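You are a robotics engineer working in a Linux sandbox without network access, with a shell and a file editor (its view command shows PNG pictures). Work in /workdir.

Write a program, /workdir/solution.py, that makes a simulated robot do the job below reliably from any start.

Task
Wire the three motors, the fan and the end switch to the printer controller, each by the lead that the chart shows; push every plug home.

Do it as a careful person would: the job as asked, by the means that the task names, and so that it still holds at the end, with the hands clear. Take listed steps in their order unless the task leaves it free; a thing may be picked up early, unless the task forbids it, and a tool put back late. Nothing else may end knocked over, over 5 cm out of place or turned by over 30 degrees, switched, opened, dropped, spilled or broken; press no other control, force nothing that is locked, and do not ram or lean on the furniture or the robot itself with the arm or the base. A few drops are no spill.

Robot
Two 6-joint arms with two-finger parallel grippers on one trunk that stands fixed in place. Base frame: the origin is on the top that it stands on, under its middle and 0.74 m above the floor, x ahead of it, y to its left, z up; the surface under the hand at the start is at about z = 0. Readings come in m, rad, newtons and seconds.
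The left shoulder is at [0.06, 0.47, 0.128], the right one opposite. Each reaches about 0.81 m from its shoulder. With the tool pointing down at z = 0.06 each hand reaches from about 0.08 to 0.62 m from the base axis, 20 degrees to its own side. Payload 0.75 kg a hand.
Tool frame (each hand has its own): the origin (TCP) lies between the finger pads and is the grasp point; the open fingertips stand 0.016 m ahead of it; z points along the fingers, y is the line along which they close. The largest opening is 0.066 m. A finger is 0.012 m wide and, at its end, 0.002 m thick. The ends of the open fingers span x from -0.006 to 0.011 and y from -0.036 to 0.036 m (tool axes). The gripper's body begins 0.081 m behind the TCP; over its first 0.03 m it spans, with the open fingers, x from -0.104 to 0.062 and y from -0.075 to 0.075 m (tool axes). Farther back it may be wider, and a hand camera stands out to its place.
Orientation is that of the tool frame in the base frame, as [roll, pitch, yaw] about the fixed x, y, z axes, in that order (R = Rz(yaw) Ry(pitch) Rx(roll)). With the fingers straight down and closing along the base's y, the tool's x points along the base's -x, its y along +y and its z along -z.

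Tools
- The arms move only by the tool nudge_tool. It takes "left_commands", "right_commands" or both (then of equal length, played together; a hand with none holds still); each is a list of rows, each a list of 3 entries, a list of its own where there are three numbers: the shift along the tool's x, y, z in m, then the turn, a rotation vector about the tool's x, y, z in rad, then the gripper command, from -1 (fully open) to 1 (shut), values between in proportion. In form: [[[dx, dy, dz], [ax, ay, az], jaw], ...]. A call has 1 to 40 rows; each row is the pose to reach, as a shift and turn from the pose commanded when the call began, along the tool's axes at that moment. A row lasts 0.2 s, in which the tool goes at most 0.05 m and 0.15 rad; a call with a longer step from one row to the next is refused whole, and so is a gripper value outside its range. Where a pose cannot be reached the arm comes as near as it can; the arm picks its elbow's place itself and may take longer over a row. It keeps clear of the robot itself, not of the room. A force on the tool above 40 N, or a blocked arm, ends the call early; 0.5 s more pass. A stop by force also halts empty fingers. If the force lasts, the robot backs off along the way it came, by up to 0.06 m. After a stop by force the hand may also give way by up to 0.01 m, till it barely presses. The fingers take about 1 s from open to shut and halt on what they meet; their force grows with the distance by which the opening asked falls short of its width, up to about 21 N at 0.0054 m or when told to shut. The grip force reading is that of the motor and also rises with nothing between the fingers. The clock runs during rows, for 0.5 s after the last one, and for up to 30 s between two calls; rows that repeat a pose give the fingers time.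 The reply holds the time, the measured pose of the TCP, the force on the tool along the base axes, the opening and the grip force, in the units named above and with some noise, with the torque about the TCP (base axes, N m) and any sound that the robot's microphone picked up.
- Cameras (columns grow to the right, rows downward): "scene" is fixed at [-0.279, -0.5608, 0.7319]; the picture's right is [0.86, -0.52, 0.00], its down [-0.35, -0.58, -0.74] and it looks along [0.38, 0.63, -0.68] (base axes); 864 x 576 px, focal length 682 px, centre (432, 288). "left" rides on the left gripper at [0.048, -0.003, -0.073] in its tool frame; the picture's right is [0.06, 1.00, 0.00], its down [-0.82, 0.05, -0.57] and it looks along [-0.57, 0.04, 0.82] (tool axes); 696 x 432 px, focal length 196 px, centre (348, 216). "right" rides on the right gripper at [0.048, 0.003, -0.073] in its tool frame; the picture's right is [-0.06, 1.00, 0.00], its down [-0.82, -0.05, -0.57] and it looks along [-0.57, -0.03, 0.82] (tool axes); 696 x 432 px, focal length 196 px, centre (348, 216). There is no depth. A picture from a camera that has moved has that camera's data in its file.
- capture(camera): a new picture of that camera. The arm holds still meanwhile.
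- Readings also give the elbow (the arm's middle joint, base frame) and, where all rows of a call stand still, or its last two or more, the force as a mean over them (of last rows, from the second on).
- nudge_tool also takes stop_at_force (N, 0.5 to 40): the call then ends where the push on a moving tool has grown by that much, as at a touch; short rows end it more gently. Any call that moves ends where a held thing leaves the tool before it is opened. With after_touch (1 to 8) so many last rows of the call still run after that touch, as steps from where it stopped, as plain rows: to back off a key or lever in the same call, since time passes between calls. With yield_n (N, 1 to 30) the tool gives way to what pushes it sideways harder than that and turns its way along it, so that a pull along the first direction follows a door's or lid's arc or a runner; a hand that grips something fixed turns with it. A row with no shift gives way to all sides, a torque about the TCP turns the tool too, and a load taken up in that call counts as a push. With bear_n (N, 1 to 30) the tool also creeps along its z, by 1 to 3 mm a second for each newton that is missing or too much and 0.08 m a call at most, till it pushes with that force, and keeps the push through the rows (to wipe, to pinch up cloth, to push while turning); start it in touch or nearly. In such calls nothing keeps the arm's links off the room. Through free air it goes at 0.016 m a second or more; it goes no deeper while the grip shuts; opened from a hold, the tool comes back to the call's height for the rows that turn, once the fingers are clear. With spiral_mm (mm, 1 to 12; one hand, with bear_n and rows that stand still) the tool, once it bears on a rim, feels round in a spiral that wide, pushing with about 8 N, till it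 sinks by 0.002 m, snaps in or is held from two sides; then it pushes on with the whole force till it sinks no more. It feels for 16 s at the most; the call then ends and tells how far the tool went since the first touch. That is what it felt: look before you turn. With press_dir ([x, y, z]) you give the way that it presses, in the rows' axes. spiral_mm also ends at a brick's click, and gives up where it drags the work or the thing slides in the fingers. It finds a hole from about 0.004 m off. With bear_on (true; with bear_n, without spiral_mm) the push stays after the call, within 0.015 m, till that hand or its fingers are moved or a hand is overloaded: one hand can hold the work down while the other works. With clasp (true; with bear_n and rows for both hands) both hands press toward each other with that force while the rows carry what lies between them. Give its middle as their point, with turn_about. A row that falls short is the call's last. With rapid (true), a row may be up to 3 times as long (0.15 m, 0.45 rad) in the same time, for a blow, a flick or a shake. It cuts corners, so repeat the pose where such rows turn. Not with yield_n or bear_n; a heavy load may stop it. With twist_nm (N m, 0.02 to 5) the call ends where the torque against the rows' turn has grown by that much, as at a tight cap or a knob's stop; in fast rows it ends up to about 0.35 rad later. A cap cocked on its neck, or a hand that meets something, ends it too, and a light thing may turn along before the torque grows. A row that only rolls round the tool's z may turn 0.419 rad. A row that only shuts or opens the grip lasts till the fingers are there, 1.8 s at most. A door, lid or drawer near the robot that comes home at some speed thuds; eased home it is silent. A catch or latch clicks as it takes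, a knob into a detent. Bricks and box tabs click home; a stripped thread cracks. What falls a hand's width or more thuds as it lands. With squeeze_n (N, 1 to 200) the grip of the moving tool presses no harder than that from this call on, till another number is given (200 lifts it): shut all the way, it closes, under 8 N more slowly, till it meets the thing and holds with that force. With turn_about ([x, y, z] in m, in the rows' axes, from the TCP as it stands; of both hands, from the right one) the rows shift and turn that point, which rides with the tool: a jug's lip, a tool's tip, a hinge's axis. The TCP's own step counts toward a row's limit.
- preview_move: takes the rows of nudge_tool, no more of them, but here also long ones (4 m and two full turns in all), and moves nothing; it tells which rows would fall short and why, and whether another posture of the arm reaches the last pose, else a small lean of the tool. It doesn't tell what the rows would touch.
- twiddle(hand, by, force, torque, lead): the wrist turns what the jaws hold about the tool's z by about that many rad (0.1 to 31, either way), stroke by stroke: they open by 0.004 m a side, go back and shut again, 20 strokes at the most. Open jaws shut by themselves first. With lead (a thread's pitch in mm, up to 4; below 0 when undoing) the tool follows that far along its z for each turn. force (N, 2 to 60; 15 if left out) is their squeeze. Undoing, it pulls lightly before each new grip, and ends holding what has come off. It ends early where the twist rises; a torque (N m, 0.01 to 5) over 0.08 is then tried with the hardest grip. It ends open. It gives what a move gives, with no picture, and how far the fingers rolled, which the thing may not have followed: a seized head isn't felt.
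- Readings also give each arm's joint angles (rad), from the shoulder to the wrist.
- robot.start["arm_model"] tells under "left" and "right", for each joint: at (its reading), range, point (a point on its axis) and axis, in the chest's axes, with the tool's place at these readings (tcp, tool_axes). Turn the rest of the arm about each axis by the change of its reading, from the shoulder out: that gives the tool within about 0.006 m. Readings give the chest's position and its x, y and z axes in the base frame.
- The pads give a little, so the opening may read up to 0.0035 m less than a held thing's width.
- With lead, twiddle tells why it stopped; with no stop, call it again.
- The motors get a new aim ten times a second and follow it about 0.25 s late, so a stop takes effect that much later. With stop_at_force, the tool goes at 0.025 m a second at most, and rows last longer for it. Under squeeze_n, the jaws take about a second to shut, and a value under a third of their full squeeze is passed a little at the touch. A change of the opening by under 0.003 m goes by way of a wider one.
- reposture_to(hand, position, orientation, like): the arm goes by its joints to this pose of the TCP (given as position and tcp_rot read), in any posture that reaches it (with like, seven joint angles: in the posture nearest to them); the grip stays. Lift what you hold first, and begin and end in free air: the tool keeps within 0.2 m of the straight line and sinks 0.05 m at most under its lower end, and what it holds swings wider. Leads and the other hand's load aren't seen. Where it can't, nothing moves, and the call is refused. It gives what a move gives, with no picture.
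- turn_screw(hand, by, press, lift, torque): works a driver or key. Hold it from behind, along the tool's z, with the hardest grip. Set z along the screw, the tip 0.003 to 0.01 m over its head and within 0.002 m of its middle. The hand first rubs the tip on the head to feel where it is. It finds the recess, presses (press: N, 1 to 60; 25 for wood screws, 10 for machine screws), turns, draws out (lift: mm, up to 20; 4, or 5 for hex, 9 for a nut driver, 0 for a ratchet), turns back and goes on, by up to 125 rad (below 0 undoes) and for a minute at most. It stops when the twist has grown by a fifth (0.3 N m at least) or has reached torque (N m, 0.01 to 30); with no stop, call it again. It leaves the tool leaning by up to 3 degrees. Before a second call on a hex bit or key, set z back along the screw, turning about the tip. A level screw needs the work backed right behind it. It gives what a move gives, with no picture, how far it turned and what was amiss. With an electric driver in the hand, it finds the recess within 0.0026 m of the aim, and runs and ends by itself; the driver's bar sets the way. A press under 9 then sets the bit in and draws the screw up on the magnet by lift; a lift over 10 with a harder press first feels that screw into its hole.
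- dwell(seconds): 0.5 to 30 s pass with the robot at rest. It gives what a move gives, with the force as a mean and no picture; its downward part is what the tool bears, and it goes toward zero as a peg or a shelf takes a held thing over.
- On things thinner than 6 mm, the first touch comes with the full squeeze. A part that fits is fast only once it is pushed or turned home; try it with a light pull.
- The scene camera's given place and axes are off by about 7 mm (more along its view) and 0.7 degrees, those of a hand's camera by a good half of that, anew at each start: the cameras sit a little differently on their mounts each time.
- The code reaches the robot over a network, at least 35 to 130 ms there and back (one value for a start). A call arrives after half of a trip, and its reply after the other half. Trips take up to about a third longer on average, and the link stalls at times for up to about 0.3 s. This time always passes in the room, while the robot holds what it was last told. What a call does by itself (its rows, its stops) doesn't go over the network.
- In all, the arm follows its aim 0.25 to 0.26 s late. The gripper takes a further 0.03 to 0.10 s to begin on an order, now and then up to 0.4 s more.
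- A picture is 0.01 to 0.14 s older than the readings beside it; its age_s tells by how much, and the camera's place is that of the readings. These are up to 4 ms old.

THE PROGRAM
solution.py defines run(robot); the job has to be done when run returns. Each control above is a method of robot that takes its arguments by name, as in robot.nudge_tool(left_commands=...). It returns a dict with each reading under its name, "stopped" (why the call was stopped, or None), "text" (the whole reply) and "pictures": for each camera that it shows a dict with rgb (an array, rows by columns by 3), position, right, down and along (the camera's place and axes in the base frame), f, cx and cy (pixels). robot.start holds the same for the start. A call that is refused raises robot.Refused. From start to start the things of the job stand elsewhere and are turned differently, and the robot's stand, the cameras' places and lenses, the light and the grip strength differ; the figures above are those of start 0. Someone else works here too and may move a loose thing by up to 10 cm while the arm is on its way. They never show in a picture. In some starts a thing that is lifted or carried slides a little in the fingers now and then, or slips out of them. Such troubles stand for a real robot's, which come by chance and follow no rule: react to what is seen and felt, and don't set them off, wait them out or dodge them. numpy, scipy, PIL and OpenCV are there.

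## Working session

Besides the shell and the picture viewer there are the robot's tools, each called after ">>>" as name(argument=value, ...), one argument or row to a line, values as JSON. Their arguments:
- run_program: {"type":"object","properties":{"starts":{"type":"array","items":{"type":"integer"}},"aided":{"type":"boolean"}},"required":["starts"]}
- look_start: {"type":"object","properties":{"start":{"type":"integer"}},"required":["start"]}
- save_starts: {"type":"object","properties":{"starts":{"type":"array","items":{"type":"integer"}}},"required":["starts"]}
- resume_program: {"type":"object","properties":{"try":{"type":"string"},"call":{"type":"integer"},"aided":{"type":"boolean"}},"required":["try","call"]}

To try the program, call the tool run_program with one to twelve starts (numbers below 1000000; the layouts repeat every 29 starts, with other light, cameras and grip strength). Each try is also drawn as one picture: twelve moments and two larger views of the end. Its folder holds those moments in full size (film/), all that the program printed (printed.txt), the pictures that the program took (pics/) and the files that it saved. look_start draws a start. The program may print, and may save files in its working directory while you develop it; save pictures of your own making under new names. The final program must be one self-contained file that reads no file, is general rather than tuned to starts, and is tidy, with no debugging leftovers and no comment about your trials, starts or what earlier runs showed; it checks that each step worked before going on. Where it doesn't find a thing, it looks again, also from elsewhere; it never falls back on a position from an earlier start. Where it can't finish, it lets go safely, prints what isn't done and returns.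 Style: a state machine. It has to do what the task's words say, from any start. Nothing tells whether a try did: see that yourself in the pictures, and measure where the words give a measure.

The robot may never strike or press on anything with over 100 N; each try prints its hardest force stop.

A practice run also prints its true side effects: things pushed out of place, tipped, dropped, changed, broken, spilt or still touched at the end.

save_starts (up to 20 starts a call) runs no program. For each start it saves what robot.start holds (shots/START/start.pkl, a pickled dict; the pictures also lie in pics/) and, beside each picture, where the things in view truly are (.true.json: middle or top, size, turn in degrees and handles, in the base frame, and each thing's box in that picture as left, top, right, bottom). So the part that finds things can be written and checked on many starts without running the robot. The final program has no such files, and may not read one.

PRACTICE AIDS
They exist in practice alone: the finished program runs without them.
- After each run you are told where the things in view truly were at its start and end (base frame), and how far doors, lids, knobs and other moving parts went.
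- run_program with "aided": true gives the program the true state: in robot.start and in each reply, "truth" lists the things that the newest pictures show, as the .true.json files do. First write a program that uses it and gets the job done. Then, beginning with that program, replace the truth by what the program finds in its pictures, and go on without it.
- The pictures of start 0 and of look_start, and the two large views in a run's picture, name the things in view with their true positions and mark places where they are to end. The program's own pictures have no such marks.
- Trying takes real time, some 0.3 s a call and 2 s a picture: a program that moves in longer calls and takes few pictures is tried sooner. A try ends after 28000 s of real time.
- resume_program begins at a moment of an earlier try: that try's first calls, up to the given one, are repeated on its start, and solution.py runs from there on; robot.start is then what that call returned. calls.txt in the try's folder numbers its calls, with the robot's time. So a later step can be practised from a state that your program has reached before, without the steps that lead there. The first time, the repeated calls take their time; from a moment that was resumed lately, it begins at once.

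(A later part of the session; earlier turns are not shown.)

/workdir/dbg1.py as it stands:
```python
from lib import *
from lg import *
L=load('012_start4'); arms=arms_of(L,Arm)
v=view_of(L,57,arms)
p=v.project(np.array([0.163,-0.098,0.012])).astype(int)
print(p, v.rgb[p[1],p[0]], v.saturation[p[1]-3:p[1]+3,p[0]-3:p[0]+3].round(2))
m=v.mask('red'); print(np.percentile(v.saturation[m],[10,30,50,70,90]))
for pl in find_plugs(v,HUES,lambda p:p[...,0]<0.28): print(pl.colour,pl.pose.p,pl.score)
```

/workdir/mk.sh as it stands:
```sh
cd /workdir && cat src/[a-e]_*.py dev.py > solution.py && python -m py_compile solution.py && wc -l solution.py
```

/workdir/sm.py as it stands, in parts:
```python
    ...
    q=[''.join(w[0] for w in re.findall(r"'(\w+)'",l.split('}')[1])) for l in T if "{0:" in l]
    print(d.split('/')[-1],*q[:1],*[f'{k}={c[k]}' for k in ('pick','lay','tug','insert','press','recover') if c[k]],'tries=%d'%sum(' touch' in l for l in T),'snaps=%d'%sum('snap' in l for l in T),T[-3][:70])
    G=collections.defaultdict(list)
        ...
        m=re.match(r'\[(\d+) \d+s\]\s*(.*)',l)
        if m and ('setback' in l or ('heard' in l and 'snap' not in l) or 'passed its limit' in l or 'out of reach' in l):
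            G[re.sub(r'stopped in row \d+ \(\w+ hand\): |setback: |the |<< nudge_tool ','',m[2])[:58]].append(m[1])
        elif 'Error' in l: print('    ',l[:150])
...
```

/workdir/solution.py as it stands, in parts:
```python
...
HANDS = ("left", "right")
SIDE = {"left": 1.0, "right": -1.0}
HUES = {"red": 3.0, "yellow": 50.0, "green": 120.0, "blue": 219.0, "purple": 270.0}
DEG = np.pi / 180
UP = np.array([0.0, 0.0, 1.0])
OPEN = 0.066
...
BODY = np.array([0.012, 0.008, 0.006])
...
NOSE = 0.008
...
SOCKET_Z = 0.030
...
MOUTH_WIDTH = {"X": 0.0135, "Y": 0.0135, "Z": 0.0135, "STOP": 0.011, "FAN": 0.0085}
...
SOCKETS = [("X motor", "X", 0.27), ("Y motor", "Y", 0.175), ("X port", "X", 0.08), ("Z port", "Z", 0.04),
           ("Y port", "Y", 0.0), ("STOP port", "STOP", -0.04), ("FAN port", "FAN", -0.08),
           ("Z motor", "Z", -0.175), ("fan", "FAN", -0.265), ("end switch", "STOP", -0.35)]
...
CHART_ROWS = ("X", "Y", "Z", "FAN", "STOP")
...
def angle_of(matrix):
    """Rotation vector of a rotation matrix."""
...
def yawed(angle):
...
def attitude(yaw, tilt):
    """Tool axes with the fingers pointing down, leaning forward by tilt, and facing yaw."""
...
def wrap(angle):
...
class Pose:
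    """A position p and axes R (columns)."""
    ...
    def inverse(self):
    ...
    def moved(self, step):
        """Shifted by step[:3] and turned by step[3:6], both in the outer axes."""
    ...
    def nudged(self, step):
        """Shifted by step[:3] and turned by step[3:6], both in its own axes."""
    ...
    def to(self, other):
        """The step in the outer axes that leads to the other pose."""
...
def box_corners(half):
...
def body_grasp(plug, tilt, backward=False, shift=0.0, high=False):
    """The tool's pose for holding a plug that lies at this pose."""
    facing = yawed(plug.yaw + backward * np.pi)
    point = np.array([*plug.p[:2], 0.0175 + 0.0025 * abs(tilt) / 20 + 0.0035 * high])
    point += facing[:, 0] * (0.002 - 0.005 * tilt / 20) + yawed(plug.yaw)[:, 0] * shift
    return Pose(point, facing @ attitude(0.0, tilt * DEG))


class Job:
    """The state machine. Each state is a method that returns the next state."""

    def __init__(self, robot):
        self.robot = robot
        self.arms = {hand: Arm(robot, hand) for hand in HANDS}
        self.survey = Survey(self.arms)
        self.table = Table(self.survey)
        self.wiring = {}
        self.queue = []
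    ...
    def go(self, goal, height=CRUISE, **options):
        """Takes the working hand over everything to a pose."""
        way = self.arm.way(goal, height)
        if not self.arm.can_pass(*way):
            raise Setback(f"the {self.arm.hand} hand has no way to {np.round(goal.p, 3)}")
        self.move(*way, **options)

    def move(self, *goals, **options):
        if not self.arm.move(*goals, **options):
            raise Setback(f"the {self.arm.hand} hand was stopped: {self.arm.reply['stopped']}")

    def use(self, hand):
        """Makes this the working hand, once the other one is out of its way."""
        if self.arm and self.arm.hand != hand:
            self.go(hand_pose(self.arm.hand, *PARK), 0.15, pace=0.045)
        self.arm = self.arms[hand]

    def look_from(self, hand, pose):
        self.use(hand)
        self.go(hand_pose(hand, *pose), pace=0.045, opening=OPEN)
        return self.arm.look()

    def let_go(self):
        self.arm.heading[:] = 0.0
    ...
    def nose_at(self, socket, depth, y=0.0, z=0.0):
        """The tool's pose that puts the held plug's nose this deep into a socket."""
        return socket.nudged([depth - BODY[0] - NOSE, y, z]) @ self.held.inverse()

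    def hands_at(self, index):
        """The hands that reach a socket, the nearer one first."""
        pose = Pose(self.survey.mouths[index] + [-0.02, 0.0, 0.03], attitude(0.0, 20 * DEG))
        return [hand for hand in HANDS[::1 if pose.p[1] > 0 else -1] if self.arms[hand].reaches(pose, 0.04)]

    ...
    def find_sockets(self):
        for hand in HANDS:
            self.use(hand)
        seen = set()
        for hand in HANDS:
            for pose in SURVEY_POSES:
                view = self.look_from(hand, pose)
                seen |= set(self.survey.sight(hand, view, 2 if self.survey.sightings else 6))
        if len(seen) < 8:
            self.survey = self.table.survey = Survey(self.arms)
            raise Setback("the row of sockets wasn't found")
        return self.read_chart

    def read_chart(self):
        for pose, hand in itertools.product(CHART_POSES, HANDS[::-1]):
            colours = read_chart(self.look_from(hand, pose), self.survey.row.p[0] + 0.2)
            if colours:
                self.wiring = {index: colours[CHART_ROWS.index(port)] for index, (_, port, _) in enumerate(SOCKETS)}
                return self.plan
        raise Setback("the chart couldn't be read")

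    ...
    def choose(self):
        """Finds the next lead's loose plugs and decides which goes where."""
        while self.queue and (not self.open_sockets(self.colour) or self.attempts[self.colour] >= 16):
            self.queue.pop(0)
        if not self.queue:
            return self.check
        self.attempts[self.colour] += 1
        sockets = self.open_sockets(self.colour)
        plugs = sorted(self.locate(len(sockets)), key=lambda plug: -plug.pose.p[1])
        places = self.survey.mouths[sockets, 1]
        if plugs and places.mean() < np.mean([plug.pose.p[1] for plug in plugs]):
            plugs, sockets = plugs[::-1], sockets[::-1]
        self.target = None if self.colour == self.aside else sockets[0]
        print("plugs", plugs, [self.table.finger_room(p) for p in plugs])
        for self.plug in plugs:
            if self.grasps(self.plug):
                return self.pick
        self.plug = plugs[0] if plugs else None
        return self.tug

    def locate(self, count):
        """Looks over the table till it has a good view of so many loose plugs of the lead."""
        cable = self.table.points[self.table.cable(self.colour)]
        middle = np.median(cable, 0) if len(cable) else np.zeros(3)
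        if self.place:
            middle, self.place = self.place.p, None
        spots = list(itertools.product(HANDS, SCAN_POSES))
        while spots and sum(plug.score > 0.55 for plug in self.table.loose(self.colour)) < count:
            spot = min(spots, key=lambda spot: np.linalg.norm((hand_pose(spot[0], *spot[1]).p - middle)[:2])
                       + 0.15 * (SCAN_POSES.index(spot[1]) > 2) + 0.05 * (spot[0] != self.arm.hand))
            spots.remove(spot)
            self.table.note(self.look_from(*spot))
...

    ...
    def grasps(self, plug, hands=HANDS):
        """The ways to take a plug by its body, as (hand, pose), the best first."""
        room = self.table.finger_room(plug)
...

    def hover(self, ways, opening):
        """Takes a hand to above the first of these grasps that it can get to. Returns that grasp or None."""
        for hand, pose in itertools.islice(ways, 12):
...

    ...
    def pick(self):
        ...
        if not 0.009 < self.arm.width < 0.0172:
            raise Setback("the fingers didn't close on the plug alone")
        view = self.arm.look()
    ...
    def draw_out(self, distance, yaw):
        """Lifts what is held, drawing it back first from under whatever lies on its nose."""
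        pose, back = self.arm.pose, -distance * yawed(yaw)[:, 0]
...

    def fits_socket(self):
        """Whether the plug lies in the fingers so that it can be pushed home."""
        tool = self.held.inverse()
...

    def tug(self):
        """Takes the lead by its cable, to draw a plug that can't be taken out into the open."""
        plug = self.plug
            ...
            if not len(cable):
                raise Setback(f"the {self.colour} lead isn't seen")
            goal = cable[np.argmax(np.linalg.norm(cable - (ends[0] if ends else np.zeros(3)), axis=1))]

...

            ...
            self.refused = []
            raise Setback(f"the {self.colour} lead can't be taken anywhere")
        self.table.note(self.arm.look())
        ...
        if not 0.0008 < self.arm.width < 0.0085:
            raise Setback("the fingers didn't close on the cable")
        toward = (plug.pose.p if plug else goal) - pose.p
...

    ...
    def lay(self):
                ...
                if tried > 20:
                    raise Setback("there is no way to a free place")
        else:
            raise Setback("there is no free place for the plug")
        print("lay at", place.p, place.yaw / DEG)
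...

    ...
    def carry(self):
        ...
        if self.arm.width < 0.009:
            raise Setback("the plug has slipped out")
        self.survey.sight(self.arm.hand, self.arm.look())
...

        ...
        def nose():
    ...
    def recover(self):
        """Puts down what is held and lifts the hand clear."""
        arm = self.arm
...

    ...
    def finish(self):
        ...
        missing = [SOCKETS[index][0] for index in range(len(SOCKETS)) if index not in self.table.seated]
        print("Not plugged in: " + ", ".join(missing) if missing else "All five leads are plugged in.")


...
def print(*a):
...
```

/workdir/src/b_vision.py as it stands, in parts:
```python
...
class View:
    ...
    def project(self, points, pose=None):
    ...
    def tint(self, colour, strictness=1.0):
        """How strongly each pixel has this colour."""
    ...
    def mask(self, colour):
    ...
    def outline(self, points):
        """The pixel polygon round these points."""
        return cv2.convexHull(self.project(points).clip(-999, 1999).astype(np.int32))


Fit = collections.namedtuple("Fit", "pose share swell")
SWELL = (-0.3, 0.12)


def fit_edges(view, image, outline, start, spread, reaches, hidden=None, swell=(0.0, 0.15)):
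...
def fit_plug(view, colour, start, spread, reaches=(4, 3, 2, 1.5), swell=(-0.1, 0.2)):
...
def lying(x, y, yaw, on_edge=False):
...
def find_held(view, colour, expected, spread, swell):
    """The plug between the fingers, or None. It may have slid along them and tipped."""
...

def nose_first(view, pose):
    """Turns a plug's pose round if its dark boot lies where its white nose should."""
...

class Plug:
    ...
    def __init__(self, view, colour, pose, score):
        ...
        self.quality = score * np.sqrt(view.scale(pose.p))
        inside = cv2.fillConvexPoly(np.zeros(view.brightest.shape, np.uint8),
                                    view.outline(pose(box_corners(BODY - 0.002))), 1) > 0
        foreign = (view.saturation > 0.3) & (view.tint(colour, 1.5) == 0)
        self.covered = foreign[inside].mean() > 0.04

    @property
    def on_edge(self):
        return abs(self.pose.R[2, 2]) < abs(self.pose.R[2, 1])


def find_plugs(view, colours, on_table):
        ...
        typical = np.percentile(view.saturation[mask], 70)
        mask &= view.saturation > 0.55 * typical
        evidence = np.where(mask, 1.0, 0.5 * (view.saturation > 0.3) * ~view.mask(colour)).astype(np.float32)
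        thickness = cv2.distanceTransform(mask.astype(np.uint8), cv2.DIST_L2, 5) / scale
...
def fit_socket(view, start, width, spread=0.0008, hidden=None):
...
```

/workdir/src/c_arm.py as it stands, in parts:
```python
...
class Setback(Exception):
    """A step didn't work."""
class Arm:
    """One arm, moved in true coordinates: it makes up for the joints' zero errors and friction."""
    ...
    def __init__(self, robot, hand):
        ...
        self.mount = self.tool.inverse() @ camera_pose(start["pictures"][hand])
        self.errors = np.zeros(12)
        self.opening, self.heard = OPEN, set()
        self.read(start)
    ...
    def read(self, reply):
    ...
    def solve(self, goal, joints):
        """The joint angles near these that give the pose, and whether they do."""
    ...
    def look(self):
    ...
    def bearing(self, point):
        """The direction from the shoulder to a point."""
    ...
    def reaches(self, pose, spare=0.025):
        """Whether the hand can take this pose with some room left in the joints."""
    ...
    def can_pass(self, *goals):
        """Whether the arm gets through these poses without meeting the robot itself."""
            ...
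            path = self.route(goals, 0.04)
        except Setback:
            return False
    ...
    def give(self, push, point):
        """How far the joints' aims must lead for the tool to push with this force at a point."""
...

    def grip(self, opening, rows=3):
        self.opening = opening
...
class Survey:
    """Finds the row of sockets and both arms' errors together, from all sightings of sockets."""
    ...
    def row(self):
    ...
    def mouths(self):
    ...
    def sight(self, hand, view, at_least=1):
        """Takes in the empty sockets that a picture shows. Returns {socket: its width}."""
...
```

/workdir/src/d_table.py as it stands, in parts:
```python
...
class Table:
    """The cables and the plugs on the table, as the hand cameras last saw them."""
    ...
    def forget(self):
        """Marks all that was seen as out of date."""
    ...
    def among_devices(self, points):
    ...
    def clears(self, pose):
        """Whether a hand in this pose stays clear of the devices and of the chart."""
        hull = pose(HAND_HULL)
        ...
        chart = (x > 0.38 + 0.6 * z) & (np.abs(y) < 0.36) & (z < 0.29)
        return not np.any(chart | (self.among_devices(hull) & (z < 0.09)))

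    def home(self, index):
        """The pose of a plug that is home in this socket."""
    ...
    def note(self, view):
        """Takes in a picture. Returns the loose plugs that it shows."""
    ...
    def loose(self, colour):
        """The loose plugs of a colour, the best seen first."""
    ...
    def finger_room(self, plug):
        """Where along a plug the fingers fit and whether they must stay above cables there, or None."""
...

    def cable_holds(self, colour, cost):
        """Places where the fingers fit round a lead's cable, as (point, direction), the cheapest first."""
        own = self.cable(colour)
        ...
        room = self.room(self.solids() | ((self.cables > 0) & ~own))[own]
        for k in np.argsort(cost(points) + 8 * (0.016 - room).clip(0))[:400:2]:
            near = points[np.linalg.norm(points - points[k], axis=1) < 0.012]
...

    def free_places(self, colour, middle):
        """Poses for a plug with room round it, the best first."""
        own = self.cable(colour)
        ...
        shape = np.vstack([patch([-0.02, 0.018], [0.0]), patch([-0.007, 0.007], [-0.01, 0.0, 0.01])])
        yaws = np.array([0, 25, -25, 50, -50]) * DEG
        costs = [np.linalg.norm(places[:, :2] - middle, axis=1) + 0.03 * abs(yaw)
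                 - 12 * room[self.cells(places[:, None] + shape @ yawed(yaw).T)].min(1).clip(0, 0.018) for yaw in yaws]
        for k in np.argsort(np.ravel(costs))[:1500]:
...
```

```bash
cd /workdir; python - <<'E'
import re
p='src/b_vision.py'; s=open(p).read()
s=s.replace("""        mask &= view.saturation > 0.55 * typical
""","""        mask &= (view.saturation > 0.55 * typical) | (cv2.erode(mask.astype(np.uint8), np.ones((5, 5))) > 0)
""")
s=s.replace('''        foreign = (view.saturation > 0.3) & (view.tint(colour, 1.5) == 0)
        self.covered = foreign[inside].mean() > 0.04

    @property
    def on_edge(self):
        return abs(self.pose.R[2, 2]) < abs(self.pose.R[2, 1])
''','''        foreign = (view.saturation > 0.3) & (view.tint(colour, 1.5) == 0)
        self.covered = foreign[inside].mean() > 0.04
        self.on_edge = abs(pose.R[2, 2]) < abs(pose.R[2, 1])
''')
s=s.replace('''        inside = cv2.fillConvexPoly(np.zeros(view.brightest.shape, np.uint8),
                                    view.outline(pose(box_corners(BODY - 0.002))), 1) > 0
''','''        inside = view.core(pose)
''')
s=s.replace('''        return cv2.convexHull(self.project(points).clip(-999, 1999).astype(np.int32))
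''','''        return cv2.convexHull(self.project(points).clip(-999, 1999).astype(np.int32))

    def core(self, pose):
        """The pixels that lie well inside the body of a plug at this pose."""
        blank = np.zeros(self.brightest.shape, np.uint8)
        return cv2.fillConvexPoly(blank, self.outline(pose(box_corners(BODY - 0.002))), 1) > 0
''')
s=s.replace('''def nose_first(view, pose):''','''def find_seated(view, colour, home):
    """The pose of the plug that sits in a socket, more or less deep, or None."""
    fits = [fit_plug(view, colour, home.nudged([-out, 0.0, 0.0]), [0.003, 0.002, 0.0003, 0.02, 0.03, 0.06], swell=SWELL)
            for out in (0.0, 0.005)]
    fit = fits[int(fits[1].share > fits[0].share + 0.05)]
    print("   seated fit", (home.inverse() @ fit.pose).p * 1e3, (home.inverse() @ fit.pose).yaw / DEG, fit.share, view.mask(colour)[view.core(fit.pose)].mean())  # dbg
    return fit.pose if fit.share > 0.4 and view.mask(colour)[view.core(fit.pose)].mean() > 0.4 else None


def nose_first(view, pose):''')
open(p,'w').write(s)

p='src/d_table.py'; s=open(p).read()
s=s.replace('''"""Whether a hand in this pose stays clear of the devices and of the chart."""''','''"""Whether a hand in this pose stays clear of the devices, the chart and the wall."""''')
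s=s.replace("return not np.any(chart | (self.among_devices(hull) & (z < 0.09)))","return not np.any(chart | (x > 0.62) | (self.among_devices(hull) & (z < 0.09)))")
s=s.replace("def free_places(self, colour, middle):","def free_places(self, colour, middle, heading):")
s=s.replace('''        """Poses for a plug with room round it, the best first."""''','''        """Poses for a plug with room round it, near this middle and heading, the best first."""''')
s=s.replace("yaws = np.array([0, 25, -25, 50, -50]) * DEG","yaws = heading + np.array([0, 25, -25, 50, -50]) * DEG")
s=s.replace("+ 0.03 * abs(yaw)\n","+ 0.04 * abs(yaw - heading)\n")
open(p,'w').write(s)

p='src/c_arm.py'; s=open(p).read()
s=s.replace('''        self.errors = np.zeros(12)
''','''        self.errors, self.posture = np.zeros(12), list(start[hand + "_joint angles"])
''')
s=s.replace('''    def grip(self, opening, rows=3):''','''    def unwind(self, pose):
        """Goes to a pose by the joints, in the posture that the arm had at the start."""
        angles = Rotation.from_matrix(pose.R).as_euler("xyz")
        self.read(self.robot.reposture_to(hand=self.hand, position=pose.p.tolist(), orientation=angles.tolist(),
                                          like=self.posture))
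        self.aim = self.joints.copy() if self.reply["stopped"] else self.solve(pose, self.joints)[0]
        self.heading[:] = 0.0

    def grip(self, opening, rows=3):''')
open(p,'w').write(s)
E
cat > src/e_task.py <<'E'


# ---------------------------------------------------------------- the job

CRUISE = 0.10
HOVER = 0.045 * UP
TETHER = 0.33
ATTEMPTS, ROUNDS = 9, 2

# What the opening reads with the fingers shut on something.
ON_CABLE, ON_EDGE, ON_SIDES, ON_CORNERS = (0.00025, 0.0085), (0.009, 0.013), (0.013, 0.0168), (0.0168, 0.0195)

# Hand poses as (x, y to the hand's own side, z, yaw to its own side, tilt), angles in degrees.
PARK = (0.22, 0.36, 0.2, 0, -8)
SURVEY_POSES = [(0.22, 0.13, 0.12, -12, 45), (0.25, 0.0, 0.09, 40, 45), (0.24, -0.01, 0.15, 20, 30),
                (0.16, 0.1, 0.08, -40, 0), (0.22, 0.22, 0.08, 10, 20)]
CHART_POSES = [(0.25, 0.02, 0.2, 0, 55), (0.27, 0.12, 0.22, -10, 60), (0.26, -0.04, 0.24, -10, 40)]
SCAN_POSES = [(0.22, 0.15, 0.2, 0, -8), (0.24, 0.36, 0.2, 0, -8), (0.25, 0.02, 0.16, 0, -5),
              (0.44, 0.52, 0.22, 0, -12), (0.2, 0.2, 0.2, 0, -35), (0.25, 0.25, 0.12, 0, 5)]


def hand_pose(hand, x, y, z, yaw, tilt):
    return Pose([x, SIDE[hand] * y, z], attitude(SIDE[hand] * yaw * DEG, tilt * DEG))


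def body_grasp(plug, tilt, backward=False, shift=0.0, high=False):
    """The tool's pose for holding a plug that lies at this pose."""
    facing = yawed(plug.yaw + backward * np.pi)
    point = np.array([*plug.p[:2], 0.0175 + 0.0025 * abs(tilt) / 20 + 0.0035 * high])
    point += facing[:, 0] * (0.002 - 0.005 * tilt / 20) + yawed(plug.yaw)[:, 0] * shift
    return Pose(point, facing @ attitude(0.0, tilt * DEG))


def is_near(pose, other, distance, angle):
    return np.abs(pose.to(other) / np.repeat([distance, angle], 3)).max() < 1


class Job:
    """The state machine. Each state is a method that returns the next state."""

    def __init__(self, robot):
        self.robot = robot
        self.arms = {hand: Arm(robot, hand) for hand in HANDS}
        self.survey = Survey(self.arms)
        self.table = Table(self.survey)
        self.wiring, self.order = {}, []
        self.attempts, self.presses, self.looks, self.doubts = (collections.Counter() for _ in range(4))
        self.refused, self.unsure = [], []
        self.arm = self.colour = self.plug = self.target = self.held = self.place = self.failed = None
        self.swell, self.tether = SWELL, TETHER
        self.awry = self.checked = False

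    def run(self):
        state, setbacks = self.find_sockets, 0
        while state and setbacks < 30:
            print("==", state.__name__, [self.colour], self.target, self.arm and self.arm.hand)  # dbg
            try:
                state = state()
            except (Setback, self.robot.Refused) as setback:
                print("Setback:", setback)
                self.failed, state, setbacks = state, self.recover, setbacks + 1
        self.finish()

    # ------------------------------------------------------------ moving

    def go(self, goal, height=CRUISE, **options):
        """Takes the working hand over everything to a pose."""
        arm = self.arm
        way = arm.way(goal, height)
        if not arm.can_pass(*way):
            if self.held is not None:
                raise Setback(f"the {arm.hand} hand has no way to {np.round(goal.p, 3)}")
            print("unwind")  # dbg
            self.rise(0.15)
            arm.unwind(hand_pose(arm.hand, *PARK))
            way = arm.way(goal, height)
        self.move(*way, **options)

    def move(self, *goals, **options):
        if not self.arm.move(*goals, **options):
            raise Setback(f"the {self.arm.hand} hand was stopped: {self.arm.reply['stopped']}")

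    def rise(self, height):
        """Lifts the working hand to this height, drawing it toward its shoulder if it must."""
        arm, pose = self.arm, self.arm.pose
        for inward in (0.0, 0.03, 0.06):
            goal = pose.moved(max(height - pose.p[2], 0.0) * UP - inward * yawed(arm.bearing(pose.p))[:, 0])
            if arm.can_pass(goal):
                return arm.move(goal)
        return False

    def use(self, hand):
        """Makes this the working hand, once the other one is out of its way."""
        if self.arm and self.arm.hand != hand:
            self.go(hand_pose(self.arm.hand, *PARK), 0.15, pace=0.045)
        self.arm = self.arms[hand]

    def look_from(self, hand, pose):
        self.use(hand)
        self.go(hand_pose(hand, *pose), pace=0.045, opening=OPEN)
        return self.arm.look()

    def let_go(self):
        self.arm.heading[:] = 0.0
        self.held = None
        self.table.forget()
        self.arm.move(self.arm.pose, free=False)
        self.arm.grip(0.026)

    # ------------------------------------------------------------ what is known

    def holds(self, *ways):
        return any(low < self.arm.width <= high for low, high in ways)

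    def open_sockets(self, colour):
        return [index for index in self.wiring if self.wiring[index] == colour and index not in self.table.seated]

    def anchors(self):
        """Where the lead in hand is plugged in already."""
        return [self.table.home(index).p for index, colour in self.table.seated.items() if colour == self.colour]

    def nose_at(self, socket, depth, y=0.0, z=0.0):
        """The tool's pose that puts the held plug's nose this deep into a socket."""
        return socket.nudged([depth - BODY[0] - NOSE, y, z]) @ self.held.inverse()

    def nose_in(self, socket):
        """Where the held plug's nose is in a socket's frame."""
        return (socket.inverse() @ self.arm.pose @ self.held)([BODY[0] + NOSE, 0.0, 0.0])

    def hands_at(self, index):
        """The hands that reach a socket, the nearer one first."""
        pose = Pose(self.survey.mouths[index] + [-0.02, 0.0, 0.03], attitude(0.0, 20 * DEG))
        hands = HANDS[::1 if pose.p[1] > 0 else -1]
        return [hand for hand in hands if hand == hands[0] or self.arms[hand].reaches(pose, 0.04)]

    def was_refused(self, point):
        return any(np.linalg.norm((point - other)[:2]) < 0.01 for other in self.refused)

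    # ------------------------------------------------------------ states: getting to know the place

    def find_sockets(self):
        for hand in HANDS:
            self.use(hand)
        seen = set()
        for hand in HANDS:
            for pose in SURVEY_POSES:
                view = self.look_from(hand, pose)
                seen |= set(self.survey.sight(hand, view, 2 if self.survey.sightings else 6))
        if len(seen) < 8:
            self.survey = self.table.survey = Survey(self.arms)
            raise Setback("the row of sockets wasn't found")
        return self.read_chart

    def read_chart(self):
        for pose, hand in itertools.product(CHART_POSES, HANDS[::-1]):
            colours = read_chart(self.look_from(hand, pose), self.survey.row.p[0] + 0.2)
            if colours:
                self.wiring = {index: colours[CHART_ROWS.index(port)] for index, (_, port, _) in enumerate(SOCKETS)}
                return self.plan
        raise Setback("the chart couldn't be read")

    def plan(self):
        """Orders the leads so that few are plugged in across one that still waits, least of all a taut one."""
        for hand in HANDS[::-1]:
            self.table.note(self.look_from(hand, SCAN_POSES[0]))
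        lies, spans = {}, {}
        for colour in HUES:
            ys = self.table.points[self.table.cable(colour)][:, 1]
            lies[colour] = np.percentile(ys, [2, 98]) if len(ys) else (0.0, 0.0)
            spans[colour] = np.sort(self.survey.mouths[self.open_sockets(colour), 1]) + [-0.03, 0.03]

        def crossing(order):
            return sum(max(min(spans[first][1], lies[later][1]) - max(spans[first][0], lies[later][0]), 0.0)
                       * np.ptp(spans[later]) ** 2 for first, later in itertools.combinations(order, 2))

        self.order = min(itertools.permutations(HUES), key=crossing)
        print(self.wiring, list(self.order), lies)  # dbg
        return self.choose

    # ------------------------------------------------------------ states: taking a plug

    def choose(self):
        """Finds the next lead's loose plugs and decides which goes where."""
        for arm in self.arms.values():
            if "pop" in arm.heard:
                self.unsure = sorted(self.table.seated)
            arm.heard.clear()
        waiting = [colour for colour in self.order
                   if self.open_sockets(colour) and self.attempts[colour] < ATTEMPTS * ROUNDS]
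        if not (waiting or self.unsure or self.checked):
            self.unsure, self.checked = sorted(self.wiring)[::int(SIDE[self.arm.hand])], True
        if self.unsure:
            return self.inspect
        if not waiting:
            return None
        self.colour, self.checked = min(waiting, key=lambda colour: self.attempts[colour] // ATTEMPTS), False
        self.attempts[self.colour] += 1
        sockets = self.open_sockets(self.colour)
        plugs = sorted(self.locate(len(sockets)), key=lambda plug: -plug.pose.p[1])
        print("plugs", self.colour, plugs, [self.table.finger_room(p) for p in plugs])  # dbg
        if sum(plug.score > 0.55 for plug in plugs) < len(sockets):
            self.unsure = [index for index in sockets if self.doubts[index] > 0]
            self.doubts.subtract(self.unsure)
            if self.unsure:
                return self.inspect
        if plugs and self.survey.mouths[sockets, 1].mean() < np.mean([plug.pose.p[1] for plug in plugs]):
            plugs, sockets = plugs[::-1], sockets[::-1]
        self.target = sockets[0]
        for self.plug in plugs:
            if self.grasps(self.plug):
                return self.pick
        self.plug = plugs[0] if plugs else None
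        return self.tug

    def locate(self, count):
        """Looks over the table till it has a good view of so many loose plugs of the lead."""
        cable = self.table.points[self.table.cable(self.colour)]
        middle = np.median(cable, 0) if len(cable) else np.zeros(3)
        if self.place:
            middle, self.place = self.place.p, None
        spots = list(itertools.product(HANDS, SCAN_POSES))
        while spots and sum(plug.score > 0.55 for plug in self.table.loose(self.colour)) < count:
            spot = min(spots, key=lambda spot: np.linalg.norm((hand_pose(spot[0], *spot[1]).p - middle)[:2])
                       + 0.1 * (SCAN_POSES.index(spot[1]) > 2) + 0.05 * (spot[0] != self.arm.hand))
            spots.remove(spot)
            self.table.note(self.look_from(*spot))
            if len(spots) < 8 and len(self.table.loose(self.colour)) >= count:
                break
        return self.table.loose(self.colour)[:count]

    def grasps(self, plug, hands=HANDS):
        """The ways to take a plug by its body, as (hand, pose), the best first."""
        room = self.table.finger_room(plug)
        if room is None or self.was_refused(plug.pose.p):
            return []
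        ways, takers = [], self.hands_at(self.target)
        for hand, backward, tilt in itertools.product(hands, (False, True), (20, 10, 0, -10)):
            arm, pose = self.arms[hand], body_grasp(plug.pose, tilt, backward, *room)
            if self.table.clears(pose) and arm.reaches(pose) and arm.reaches(pose.moved(0.07 * UP), 0.01):
                cost = (3 * (hand not in takers or backward) + 2 * backward + abs(tilt - (10 if room[1] else 20)) / 20
                        + 3.5 * (abs(arm.facing(pose)) > 200 * DEG) - SIDE[hand] * plug.pose.p[1])
                ways.append((cost, hand, pose))
        return [way[1:] for way in sorted(ways, key=lambda way: way[0])]

    def hover(self, ways, opening):
        """Takes a hand to above the first of these grasps that it can get to. Returns that grasp or None."""
        for hand, pose in itertools.islice(ways, 12):
            arm = self.arms[hand]
            way = arm.way(pose.moved(HOVER), 0.0 if is_near(arm.pose, pose.moved(HOVER), 0.04, 0.5) else CRUISE)
            if arm.can_pass(*way, pose.moved(-0.004 * UP)):
                self.use(hand)
                self.move(*way, pace=0.04, opening=opening)
                return pose
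        return None

    def line_up(self):
        """Brings a hand over the chosen plug, looking at it anew from there. Returns the grasp or None."""
        for last_look in (False, False, False, True):
            aimed = self.hover(self.grasps(self.plug), 0.025)
            if aimed is None:
                return None
            self.table.plugs = [other for other in self.table.plugs if other is not self.plug]
            near = [other for other in self.table.note(self.arm.look())
                    if other.colour == self.colour and np.linalg.norm(other.pose.p - self.plug.pose.p) < 0.04]
            if not near:
                print("nothing near")  # dbg
                self.table.forget()
                return None
            self.plug = min(near, key=lambda other: np.linalg.norm(other.pose.p - self.plug.pose.p))
            print("near", self.plug, self.table.finger_room(self.plug))  # dbg
            for _, pose in self.grasps(self.plug, [self.arm.hand]):
                if (is_near(aimed, pose, 0.012, 0.6 if last_look else 0.25)
                        and self.arm.can_pass(pose.moved(0.016 * UP), pose.moved(-0.004 * UP))):
                    return pose
        return None

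    def close_on(self, pose):
        for height in (0.016, 0.004, 0.0):
            self.move(pose.moved(height * UP), pace=0.015, free=height > 0, stop_at_force=14 if height < 0.01 else 25)
        print("at", self.arm.pose.to(pose)[:3] * 1e3, self.arm.force)  # dbg
        self.arm.grip(0.0, 2)
        print("width", self.arm.width, self.arm.force)  # dbg

    def pick(self):
        """Takes the chosen plug by its body and lifts it."""
        pose = self.line_up()
        arm, plug = self.arm, self.plug
        self.refused.append(plug.pose.p)
        if pose is None:
            return self.choose
        self.close_on(pose)
        beside_cable = self.table.finger_room(plug)[1]
        if not (self.holds(ON_EDGE, ON_SIDES) or self.holds(ON_CORNERS) and not beside_cable):
            raise Setback("the fingers didn't close on the plug alone")
        self.awry, self.tether = not self.holds(ON_SIDES), TETHER
        expected, fit = lying(*plug.pose.p[:2], plug.pose.yaw), None
        expected.p[2] = max(expected.p[2], plug.pose.p[2])
        self.held = arm.pose.inverse() @ expected
        if not self.awry and self.held.R[0, 0] < 0:
            view = arm.look()
            fit = find_held(view, self.colour, expected, [0.003, 0.002, 0.0007, 0.02, 0.06, 0.1], SWELL)
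            if fit:
                self.held, self.swell = view.tool.inverse() @ fit.pose, (fit.swell, 0.03)
                print("held", self.held.p * 1e3, angle_of(fit.pose.R) / DEG, fit.share, fit.swell)  # dbg
            else:
                self.awry = True
        self.refused.pop()
        self.draw_out(0.012, plug.pose.yaw)
        return self.carry if fit and arm.hand in self.hands_at(self.target) and self.fits_socket() else self.lay

    def draw_out(self, distance, yaw):
        """Lifts what is held, drawing it back first from under whatever lies on its nose."""
        pose, back = self.arm.pose, -distance * yawed(yaw)[:, 0]
        if not self.arm.can_pass(pose.moved(back + 0.004 * UP), pose.moved(back + 0.05 * UP)):
            back = np.zeros(3)
        self.move(pose.moved(0.004 * UP), pose.moved(back + 0.005 * UP), pose.moved(back + 0.05 * UP), pace=0.012)

    def fits_socket(self):
        """Whether the plug lies in the fingers so that it can be pushed home."""
        tool = self.held.inverse()
        tip, lean = tool([0.0, 0.0, 0.016]), np.arctan2(tool.R[0, 2], -tool.R[2, 2])
        print("tip", tip * 1e3, lean / DEG)  # dbg
        return -0.011 < tip[0] < 0.0055 and -0.009 < tip[2] < 0.002 and -6 * DEG < lean < 40 * DEG

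    def tug(self):
        """Takes the lead by its cable, to draw a plug that can't be taken out into the open."""
        anchors, cable = self.anchors(), self.table.points[self.table.cable(self.colour)]
        if not len(cable):
            raise Setback(f"the {self.colour} lead isn't seen")
        if self.plug:
            end, goal = self.plug.pose.p, self.plug.pose([-0.035, 0.0, 0.0])
        else:
            end = goal = cable[np.argmax(np.linalg.norm(cable - (anchors[0] if anchors else np.zeros(3)), axis=1))]

        def ways(hands, middle):
            for point, yaw in self.table.cable_holds(self.colour, middle):
                if not self.was_refused(point) and all(np.linalg.norm(point - anchor) > 0.1 for anchor in anchors):
                    poses = [Pose([*point[:2], 0.0168], attitude(facing, 0.0)).nudged([-0.002, 0.0, 0.0])
                             for facing in sorted((wrap(yaw), wrap(yaw + np.pi)), key=abs)]
                    yield from [(hand, pose) for hand in hands for pose in poses
                                if self.table.clears(pose) and self.arms[hand].reaches(pose)][:2]

        aimed = self.hover(ways(sorted(HANDS, key=lambda hand: hand not in self.hands_at(self.target)), goal), 0.02)
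        if aimed is None:
            self.refused = []
            raise Setback(f"the {self.colour} lead can't be taken anywhere")
        self.table.note(self.arm.look())
        _, pose = next(ways([self.arm.hand], aimed.p), (None, None))
        self.refused.append(aimed.p)
        if pose is None or not is_near(aimed, pose, 0.02, 0.6):
            return self.choose
        self.close_on(pose)
        if not self.holds(ON_CABLE):
            raise Setback("the fingers didn't close on the cable")
        yaw = self.arm.facing(pose)
        yaw += np.pi * ((end - pose.p) @ yawed(yaw)[:, 0] < 0)
        reach = np.clip(np.linalg.norm((end - pose.p)[:2]), 0.03, 0.08)
        self.held = self.arm.pose.inverse() @ lying(*(pose.p + reach * yawed(yaw)[:, 0])[:2], yaw)
        self.awry, self.tether = False, max([0.22] + [np.linalg.norm(pose.p - anchor) for anchor in anchors])
        self.draw_out(0.035, yaw)
        return self.lay

    # ------------------------------------------------------------ states: putting a plug down

    def places(self):
        """Where the held plug might lie. One that lay awry goes to where its cable is stretched out flat."""
        hand, anchors = self.arm.hand, self.anchors()
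        if self.awry and anchors and self.attempts[self.colour] % 3:
            side = np.sign(self.survey.mouths[self.target, 1] - anchors[0][1])
            for place in self.table.free_places(self.colour, [0.18, anchors[0][1] + 0.28 * side], 65 * DEG * side):
                if np.linalg.norm(place.p - anchors[0]) > 0.24:
                    yield place
        y = np.clip(SIDE[hand] * self.arm.pose.p[1], 0.0, 0.25) if hand in self.hands_at(self.target) else -0.03
        yield from self.table.free_places(self.colour, [0.19, SIDE[hand] * y], 0.0)

    def lay(self):
        """Lays the plug down in a free place, from where a hand can take it on to its socket."""
        arm, takers, anchors, tried = self.arm, self.hands_at(self.target), self.anchors(), 0
        for place in self.places():
            pose = place.moved((0.0015 + 0.003 * self.awry) * UP) @ self.held.inverse()
            pose.p[2] = max(pose.p[2], 0.018)
            if (all(np.linalg.norm(place.p - anchor) < self.tether for anchor in anchors) and self.table.clears(pose)
                    and arm.reaches(pose, 0.015)
                    and any(self.arms[hand].reaches(body_grasp(place, 20), 0.055) for hand in takers)):
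                if arm.can_pass(*arm.way(pose.moved(HOVER), CRUISE), pose):
                    break
                tried += 1
                if tried > 20:
                    raise Setback("there is no way to a free place")
        else:
            raise Setback("there is no free place for the plug")
        print("lay at", place.p, place.yaw / DEG, "AWRY" * self.awry)  # dbg
        self.go(pose.moved(HOVER))
        self.move(pose.moved(0.008 * UP), pace=0.015)
        arm.move(pose, free=False, stop_at_force=8)
        print("down", arm.pose.to(pose)[:3] * 1e3, arm.force, arm.width)  # dbg
        self.let_go()
        self.rise(0.09)
        self.place = place
        return self.choose

    # ------------------------------------------------------------ states: plugging in

    def carry(self):
        socket = self.survey.socket(self.target)
        self.go(self.nose_at(socket, -0.04).moved(0.025 * UP), 0.09, pace=0.025)
        print("carried", self.arm.force, self.arm.width)  # dbg
        if not self.holds(ON_SIDES):
            raise Setback("the plug has slipped")
        self.survey.sight(self.arm.hand, self.arm.look())
        return self.insert

    def insert(self):
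        """Sights the plug and the socket together, sets the nose into the mouth and pushes it home."""
        arm, width = self.arm, MOUTH_WIDTH[SOCKETS[self.target][1]]
        for offset in (0.0, 0.0014, -0.0014, 0.0028, -0.0028):
            socket = self.survey.socket(self.target)
            self.move(self.nose_at(socket, -0.026), pace=0.015)
            self.move(self.nose_at(socket, -0.018))
            view = arm.look()
            spread = [0.0006, 0.0005, 0.0006, 0.01, 0.03, 0.02]
            fit = find_held(view, self.colour, view.tool @ self.held, spread, self.swell)
            if fit is None or not self.holds(ON_SIDES):
                raise Setback("the plug has slipped")
            self.held = view.tool.inverse() @ fit.pose
            print("held", self.held.p * 1e3, angle_of(fit.pose.R) / DEG, fit.share, fit.swell)  # dbg
            if not self.fits_socket():
                break
            fit = fit_socket(view, socket, width, 0.0005)
            print("socket", socket.to(fit.pose)[:3] * 1e3, fit.share)  # dbg
            socket = (fit.pose if fit.share > 0.5 else socket).moved(offset * UP)
            self.doubts[self.target] = 2
            self.enter(socket)
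            if self.push_home(socket, range(4, 26, 3)) or self.nose_in(socket)[0] > NOSE - 0.001:
                return self.release
            self.move(self.nose_at(socket, -0.006, *self.nose_in(socket)[1:]), pace=0.005, free=False)
        self.move(self.nose_at(socket, -0.04))
        return self.lay

    def enter(self, socket):
        for _ in range(3):
            for depth in (-0.009, -0.005, -0.002):
                self.move(self.nose_at(socket, depth))
            print(" aim", self.nose_in(socket) * 1e3)  # dbg
            if np.abs(self.nose_in(socket)[1:]).max() < 0.0008:
                break
        self.move(self.nose_at(socket, 0.002), free=False)
        print(" touch", self.nose_in(socket) * 1e3, self.arm.force)  # dbg

    def push_home(self, socket, forces):
        """Pushes ever harder till the catch is heard, and then on to the bottom. Returns whether it was heard."""
        def push(force):
            depth, y, z = self.nose_in(socket)
            self.arm.move(self.nose_at(socket, max(depth, 0.001) + 0.001, 0.7 * y, 0.7 * z), free=False,
                          lead=[self.arm.give(force * socket.R[:, 0], socket.p)])
            print(" push", force, self.nose_in(socket) * 1e3, self.arm.force)  # dbg

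        self.arm.heard.discard("snap")
        for force in forces:
            push(force)
            if "snap" in self.arm.heard:
                self.table.seated[self.target] = self.colour
                push(max(force, 16))
                return True
        return False

    def release(self):
        """Lets go of the plug in its socket and looks at how it sits."""
        self.let_go()
        pose = self.arm.pose
        self.unsure.insert(0, self.target)
        self.move(pose.moved([-0.004, 0.0, 0.02]), pose.moved([-0.01, 0.0, 0.05]))
        seat = find_seated(self.arm.look(), self.colour, self.table.home(self.target))
        if seat and self.table.home(self.target).inverse()(seat.p)[0] > -0.002:
            self.table.seated[self.unsure.pop(0)] = self.colour
        return self.choose

    # ------------------------------------------------------------ states: checking

    def inspect(self):
        """Looks at a socket to see whether its plug is home, short of it, or not there."""
        self.target = index = self.unsure.pop(0)
        self.colour, home, hands = self.wiring[index], self.table.home(index), self.hands_at(index)
        hand = self.arm.hand if self.arm.hand in hands else hands[0]
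        for yaw in (0, 25):
            self.use(hand)
            seat = body_grasp(home, 20).moved(0.075 * UP + [-0.01, 0.0, 0.0, 0.0, 0.0, 0.0][:3])
            self.go(seat.moved([0.0, 0.0, 0.0, 0.0, 0.0, SIDE[hand] * yaw * DEG]), pace=0.045, opening=0.04)
            seat = find_seated(self.arm.look(), self.colour, home)
            if seat:
                break
        else:
            self.table.seated.pop(index, None)
            self.table.forget()
            return self.choose
        known, self.table.seated[index] = index in self.table.seated, self.colour
        off = home.inverse() @ seat
        if (off.p[0] < -0.0009 or abs(off.yaw) > 5 * DEG or not known) and self.presses[index] < 2:
            self.place = seat
            return self.press
        return self.choose

    def press(self):
        """Takes a plug that sits in its socket and pushes it home again."""
        seat, self.place = self.place, None
        self.presses[self.target] += 1
        pose = body_grasp(seat, 20).moved((SOCKET_Z - BODY[2]) * UP)
        self.move(pose.moved(0.03 * UP), opening=0.025)
        self.close_on(pose)
        if not self.holds(ON_SIDES):
            raise Setback("the fingers didn't close on the plug alone")
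        self.held = self.arm.pose.inverse() @ seat
        self.push_home(self.survey.socket(self.target), range(7, 20, 3))
        return self.release

    # ------------------------------------------------------------ states: ending

    def recover(self):
        """Puts down what is held and lifts the hand clear."""
        arm = self.arm
        if self.held is not None and arm.width > ON_CABLE[0]:
            depth, *aside = self.nose_in(self.survey.socket(self.target))
            if depth > 0.002 and np.hypot(*aside) < 0.005:
                return self.release
            if self.failed not in (self.lay, self.recover):
                arm.move(arm.pose.moved([-0.02 * (self.failed == self.insert), 0.0, 0.0]))
                self.awry = not self.holds(ON_SIDES, ON_CABLE)
                return self.lay
            if self.failed == self.lay:
                self.lower()
        self.let_go()
        self.rise(CRUISE)
        if not self.survey.sightings:
            return self.find_sockets
        return self.choose if self.order else self.plan if self.wiring else self.read_chart

    def lower(self):
        """Lowers what is held to the table, right there or in front of the devices."""
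        pose = self.arm.pose
        if self.table.among_devices(pose.p + [0.05, 0.0, 0.0]):
            pose.p[0] = self.survey.row.p[0] - 0.05
        self.arm.move(pose, Pose([*pose.p[:2], 0.025], pose.R), pace=0.015, free=False, stop_at_force=12)

    def finish(self):
        """Takes the hands clear and tells what is left undone."""
        try:
            if self.held is not None:
                self.lower()
                self.let_go()
            self.go(hand_pose(self.arm.hand, *PARK), 0.15)
        except (Setback, self.robot.Refused) as setback:
            print("The hand couldn't be parked:", setback)
            self.arm.grip(0.026)
            self.rise(0.15)
        missing = [SOCKETS[index][0] for index in range(len(SOCKETS)) if index not in self.table.seated]
        print("Not plugged in: " + ", ".join(missing) if missing else "All five leads are plugged in.")


def run(robot):
    Job(robot).run()
E
python - <<'E'
p='/workdir/src/e_task.py'; s=open(p).read()
s=s.replace("""        for yaw in (0, 25):
            self.use(hand)
            seat = body_grasp(home, 20).moved(0.075 * UP + [-0.01, 0.0, 0.0, 0.0, 0.0, 0.0][:3])
            self.go(seat.moved([0.0, 0.0, 0.0, 0.0, 0.0, SIDE[hand] * yaw * DEG]), pace=0.045, opening=0.04)
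""","""        self.use(hand)
        for yaw in (0, 25):
            pose = body_grasp(home, 20).moved([-0.01, 0.0, 0.075, 0.0, 0.0, SIDE[hand] * yaw * DEG])
            self.go(pose, pose.p[2], pace=0.045, opening=0.04)
""")
s=s.replace("self.attempts, self.presses, self.looks, self.doubts = (collections.Counter() for _ in range(4))","self.attempts, self.presses, self.doubts = (collections.Counter() for _ in range(3))")
open(p,'w').write(s)
p='/workdir/src/d_table.py'; s=open(p).read()
s=s.replace('''    def cable_holds(self, colour, cost):
        """Places where the fingers fit round a lead's cable, as (point, direction), the cheapest first."""''','''    def cable_holds(self, colour, middle):
        """Places where the fingers fit round a lead's cable, as (point, direction), those near the middle first."""''')
s=s.replace("np.argsort(cost(points) + 8 *","np.argsort(np.linalg.norm(points - middle, axis=1) + 8 *")
open(p,'w').write(s)
E
sh mk.sh; python -m pyflakes solution.py 2>/dev/null | head; python dbg1.py | tail -4; sed -i "s/'setback' in l/'etback' in l/; s/setback: /Setback: /" sm.py; sed -i "s/'press','recover'/'inspect','press','recover'/" sm.py
```

```text
1512 solution.py
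red [ 0.1954 -0.1726  0.0062] 0.5981368652935628
red [ 0.1609 -0.1003  0.0088] 0.6789887651715167
yellow [ 0.2316 -0.269   0.0063] 0.8482113062427871
yellow [ 0.2173 -0.3472  0.0065] 0.8604446153456982
```

>>> run_program(
  starts=[1,2,3,4],
  aided=true,
)

```text
start 1: the program ran to its end; ended at 707 s after 591 calls; force stops 0; side effects: none; picture: runs/013_start1/film.png
truly, at the start (base frame, m): red lead middle [0.051, -0.06, 0.003]; red plug middle [0.173, -0.082, 0.006], turned -119.0 degrees; red plug middle [0.135, -0.152, 0.006], turned -119.0 degrees; blue lead middle [0.127, 0.376, 0.003]; blue plug middle [0.249, 0.357, 0.006], turned -118.0 degrees; blue plug middle [0.212, 0.286, 0.006], turned -118.0 degrees; green lead middle [0.059, 0.198, 0.004]; green plug middle [0.154, 0.277, 0.006], turned -70.0 degrees; green plug middle [0.18, 0.211, 0.006], turned -64.0 degrees; yellow lead middle [0.064, -0.238, 0.003]; yellow plug middle [0.182, -0.203, 0.006], turned -92.0 degrees; yellow plug middle [0.179, -0.283, 0.006], turned -92.0 degrees; purple lead middle [0.082, 0.14, 0.003]; purple plug middle [0.204, 0.119, 0.006], turned -114.0 degrees; purple plug middle [0.166, 0.049, 0.006], turned -118.0 degrees; wiring chart middle [0.512, 0.097, 0.133], turned -92.0 degrees
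truly, at the end (base frame, m): red lead middle [0.168, 0.212, 0.015]; red plug middle [0.276, 0.32, 0.03], turned -90.0 degrees; red plug middle [0.277, 0.13, 0.03], turned -90.0 degrees; blue lead middle [0.167, 0.143, 0.023]; blue plug middle [0.276, 0.05, 0.03], turned -90.0 degrees; blue plug middle [0.276, 0.225, 0.03], turned 90.0 degrees; green lead middle [0.176, -0.001, 0.015]; green plug middle [0.277, 0.09, 0.03], turned -90.0 degrees; green plug middle [0.276, -0.125, 0.03], turned -90.0 degrees; yellow lead middle [0.167, -0.124, 0.011]; yellow plug middle [0.276, -0.03, 0.03], turned -90.0 degrees; yellow plug middle [0.276, -0.215, 0.03], turned -90.0 degrees; purple lead middle [0.19, -0.146, 0.016]; purple plug middle [0.276, 0.009, 0.03], turned -89.0 degrees; purple plug middle [0.276, -0.3, 0.03], turned -91.0 degrees; wiring chart middle [0.512, 0.097, 0.133], turned -92.0 degrees
[592 707s] All five leads are plugged in.

start 2: the program ran to its end; ended at 1247 s after 1102 calls; force stops 0; side effects: none; picture: runs/013_start2/film.png
truly, at the start (base frame, m): red lead middle [0.017, -0.077, 0.003]; red plug middle [0.138, -0.101, 0.006], turned -120.0 degrees; red plug middle [0.098, -0.17, 0.006], turned -120.0 degrees; blue lead middle [0.124, 0.257, 0.003]; blue plug middle [0.239, 0.303, 0.006], turned -87.0 degrees; blue plug middle [0.243, 0.223, 0.006], turned -87.0 degrees; green lead middle [0.001, 0.125, 0.003]; green plug middle [0.124, 0.142, 0.006], turned -101.0 degrees; green plug middle [0.109, 0.064, 0.006], turned -101.0 degrees; yellow lead middle [0.013, -0.253, 0.003]; yellow plug middle [0.13, -0.213, 0.006], turned -90.0 degrees; yellow plug middle [0.131, -0.293, 0.006], turned -90.0 degrees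; purple lead middle [0.094, -0.132, 0.007]; purple plug middle [0.202, -0.075, 0.006], turned -83.0 degrees; purple plug middle [0.212, -0.154, 0.006], turned -83.0 degrees; wiring chart middle [0.524, -0.057, 0.133], turned -89.0 degrees
truly, at the end (base frame, m): red lead middle [0.173, 0.152, 0.013]; red plug middle [0.276, 0.269, 0.03], turned -86.0 degrees; red plug middle [0.277, 0.08, 0.03], turned -90.0 degrees; blue lead middle [0.166, 0.099, 0.016]; blue plug middle [0.277, 0.175, 0.03], turned -90.0 degrees; blue plug middle [0.276, 0.0, 0.03], turned -90.0 degrees; green lead middle [0.027, 0.042, 0.003]; green plug middle [0.107, -0.05, 0.006], turned -152.0 degrees; green plug middle [0.085, -0.052, 0.006], turned -133.0 degrees; yellow lead middle [0.166, -0.172, 0.014]; yellow plug middle [0.276, -0.08, 0.03], turned -90.0 degrees; yellow plug middle [0.276, -0.265, 0.03], turned -90.0 degrees; purple lead middle [0.191, -0.196, 0.014]; purple plug middle [0.276, -0.04, 0.03], turned -90.0 degrees; purple plug middle [0.276, -0.35, 0.03], turned -91.0 degrees; wiring chart middle [0.524, -0.057, 0.133], turned -89.0 degrees
[1103 1247s] Not plugged in: Z port, Z motor

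start 3: the program ran to its end; ended at 916 s after 735 calls; force stops 0; side effects: none; picture: runs/013_start3/film.png
truly, at the start (base frame, m): red lead middle [0.129, -0.132, 0.005]; red plug middle [0.246, -0.098, 0.006], turned -93.0 degrees; red plug middle [0.242, -0.178, 0.006], turned -93.0 degrees; blue lead middle [0.008, 0.318, 0.003]; blue plug middle [0.129, 0.292, 0.006], turned -121.0 degrees; green lead middle [0.079, 0.139, 0.003]; green plug middle [0.191, 0.193, 0.006], turned -83.0 degrees; green plug middle [0.2, 0.113, 0.006], turned -83.0 degrees; yellow lead middle [-0.023, -0.157, 0.002]; yellow plug middle [0.101, -0.163, 0.006], turned -111.0 degrees; yellow plug middle [0.071, -0.237, 0.006], turned -111.0 degrees; purple lead middle [0.124, -0.039, 0.003]; purple plug middle [0.22, 0.04, 0.006], turned -69.0 degrees; purple plug middle [0.248, -0.035, 0.006], turned -69.0 degrees; wiring chart middle [0.501, -0.097, 0.133], turned -94.0 degrees
truly, at the end (base frame, m): red lead middle [0.168, 0.169, 0.013]; red plug middle [0.276, 0.27, 0.03], turned -90.0 degrees; red plug middle [0.276, 0.08, 0.03], turned -90.0 degrees; blue lead middle [0.165, 0.086, 0.014]; blue plug middle [0.276, 0.175, 0.03], turned -90.0 degrees; blue plug middle [0.276, 0.0, 0.03], turned -90.0 degrees; green lead middle [0.174, -0.059, 0.014]; green plug middle [0.277, 0.04, 0.03], turned -90.0 degrees; green plug middle [0.277, -0.175, 0.03], turned -90.0 degrees; yellow lead middle [0.167, -0.173, 0.011]; yellow plug middle [0.276, -0.08, 0.03], turned -90.0 degrees; yellow plug middle [0.276, -0.265, 0.03], turned -90.0 degrees; purple lead middle [0.19, -0.195, 0.015]; purple plug middle [0.276, -0.04, 0.029], turned -89.0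 degrees; purple plug middle [0.276, -0.35, 0.03], turned -90.0 degrees; wiring chart middle [0.501, -0.097, 0.133], turned -94.0 degrees
[736 916s] All five leads are plugged in.

start 4: the program ran to its end; ended at 1059 s after 837 calls; force stops 0; side effects: none; picture: runs/013_start4/film.png
truly, at the start (base frame, m): red lead middle [0.067, -0.181, 0.003]; red plug middle [0.159, -0.097, 0.006], turned -67.0 degrees; red plug middle [0.191, -0.171, 0.006], turned -67.0 degrees; blue lead middle [0.194, 0.487, 0.003]; blue plug middle [0.312, 0.45, 0.006], turned -126.0 degrees; blue plug middle [0.266, 0.386, 0.006], turned -126.0 degrees; green lead middle [0.052, 0.134, 0.004]; green plug middle [0.147, 0.222, 0.006], turned -58.0 degrees; green plug middle [0.163, 0.156, 0.006], turned -55.0 degrees; yellow lead middle [0.104, -0.285, 0.003]; yellow plug middle [0.227, -0.267, 0.006], turned -100.0 degrees; yellow plug middle [0.213, -0.346, 0.006], turned -100.0 degrees; purple lead middle [0.092, 0.055, 0.003]; purple plug middle [0.207, 0.096, 0.006], turned -86.0 degrees; purple plug middle [0.211, 0.02, 0.006], turned -90.0 degrees
truly, at the end (base frame, m): red lead middle [0.189, 0.184, 0.025]; red plug middle [0.276, 0.13, 0.03], turned 90.0 degrees; red plug middle [0.276, 0.32, 0.03], turned -89.0 degrees; blue lead middle [0.165, 0.144, 0.013]; blue plug middle [0.276, 0.225, 0.03], turned -90.0 degrees; blue plug middle [0.276, 0.05, 0.03], turned -91.0 degrees; green lead middle [0.193, 0.023, 0.017]; green plug middle [0.276, -0.125, 0.03], turned -92.0 degrees; green plug middle [0.188, 0.134, 0.012], turned -32.0 degrees; yellow lead middle [0.166, -0.123, 0.01]; yellow plug middle [0.276, -0.03, 0.03], turned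 -90.0 degrees; yellow plug middle [0.276, -0.215, 0.029], turned -90.0 degrees; purple lead middle [0.191, -0.147, 0.015]; purple plug middle [0.276, 0.01, 0.03], turned -90.0 degrees; purple plug middle [0.276, -0.3, 0.029], turned -90.0 degrees
[838 1059s] Not plugged in: Z port
```

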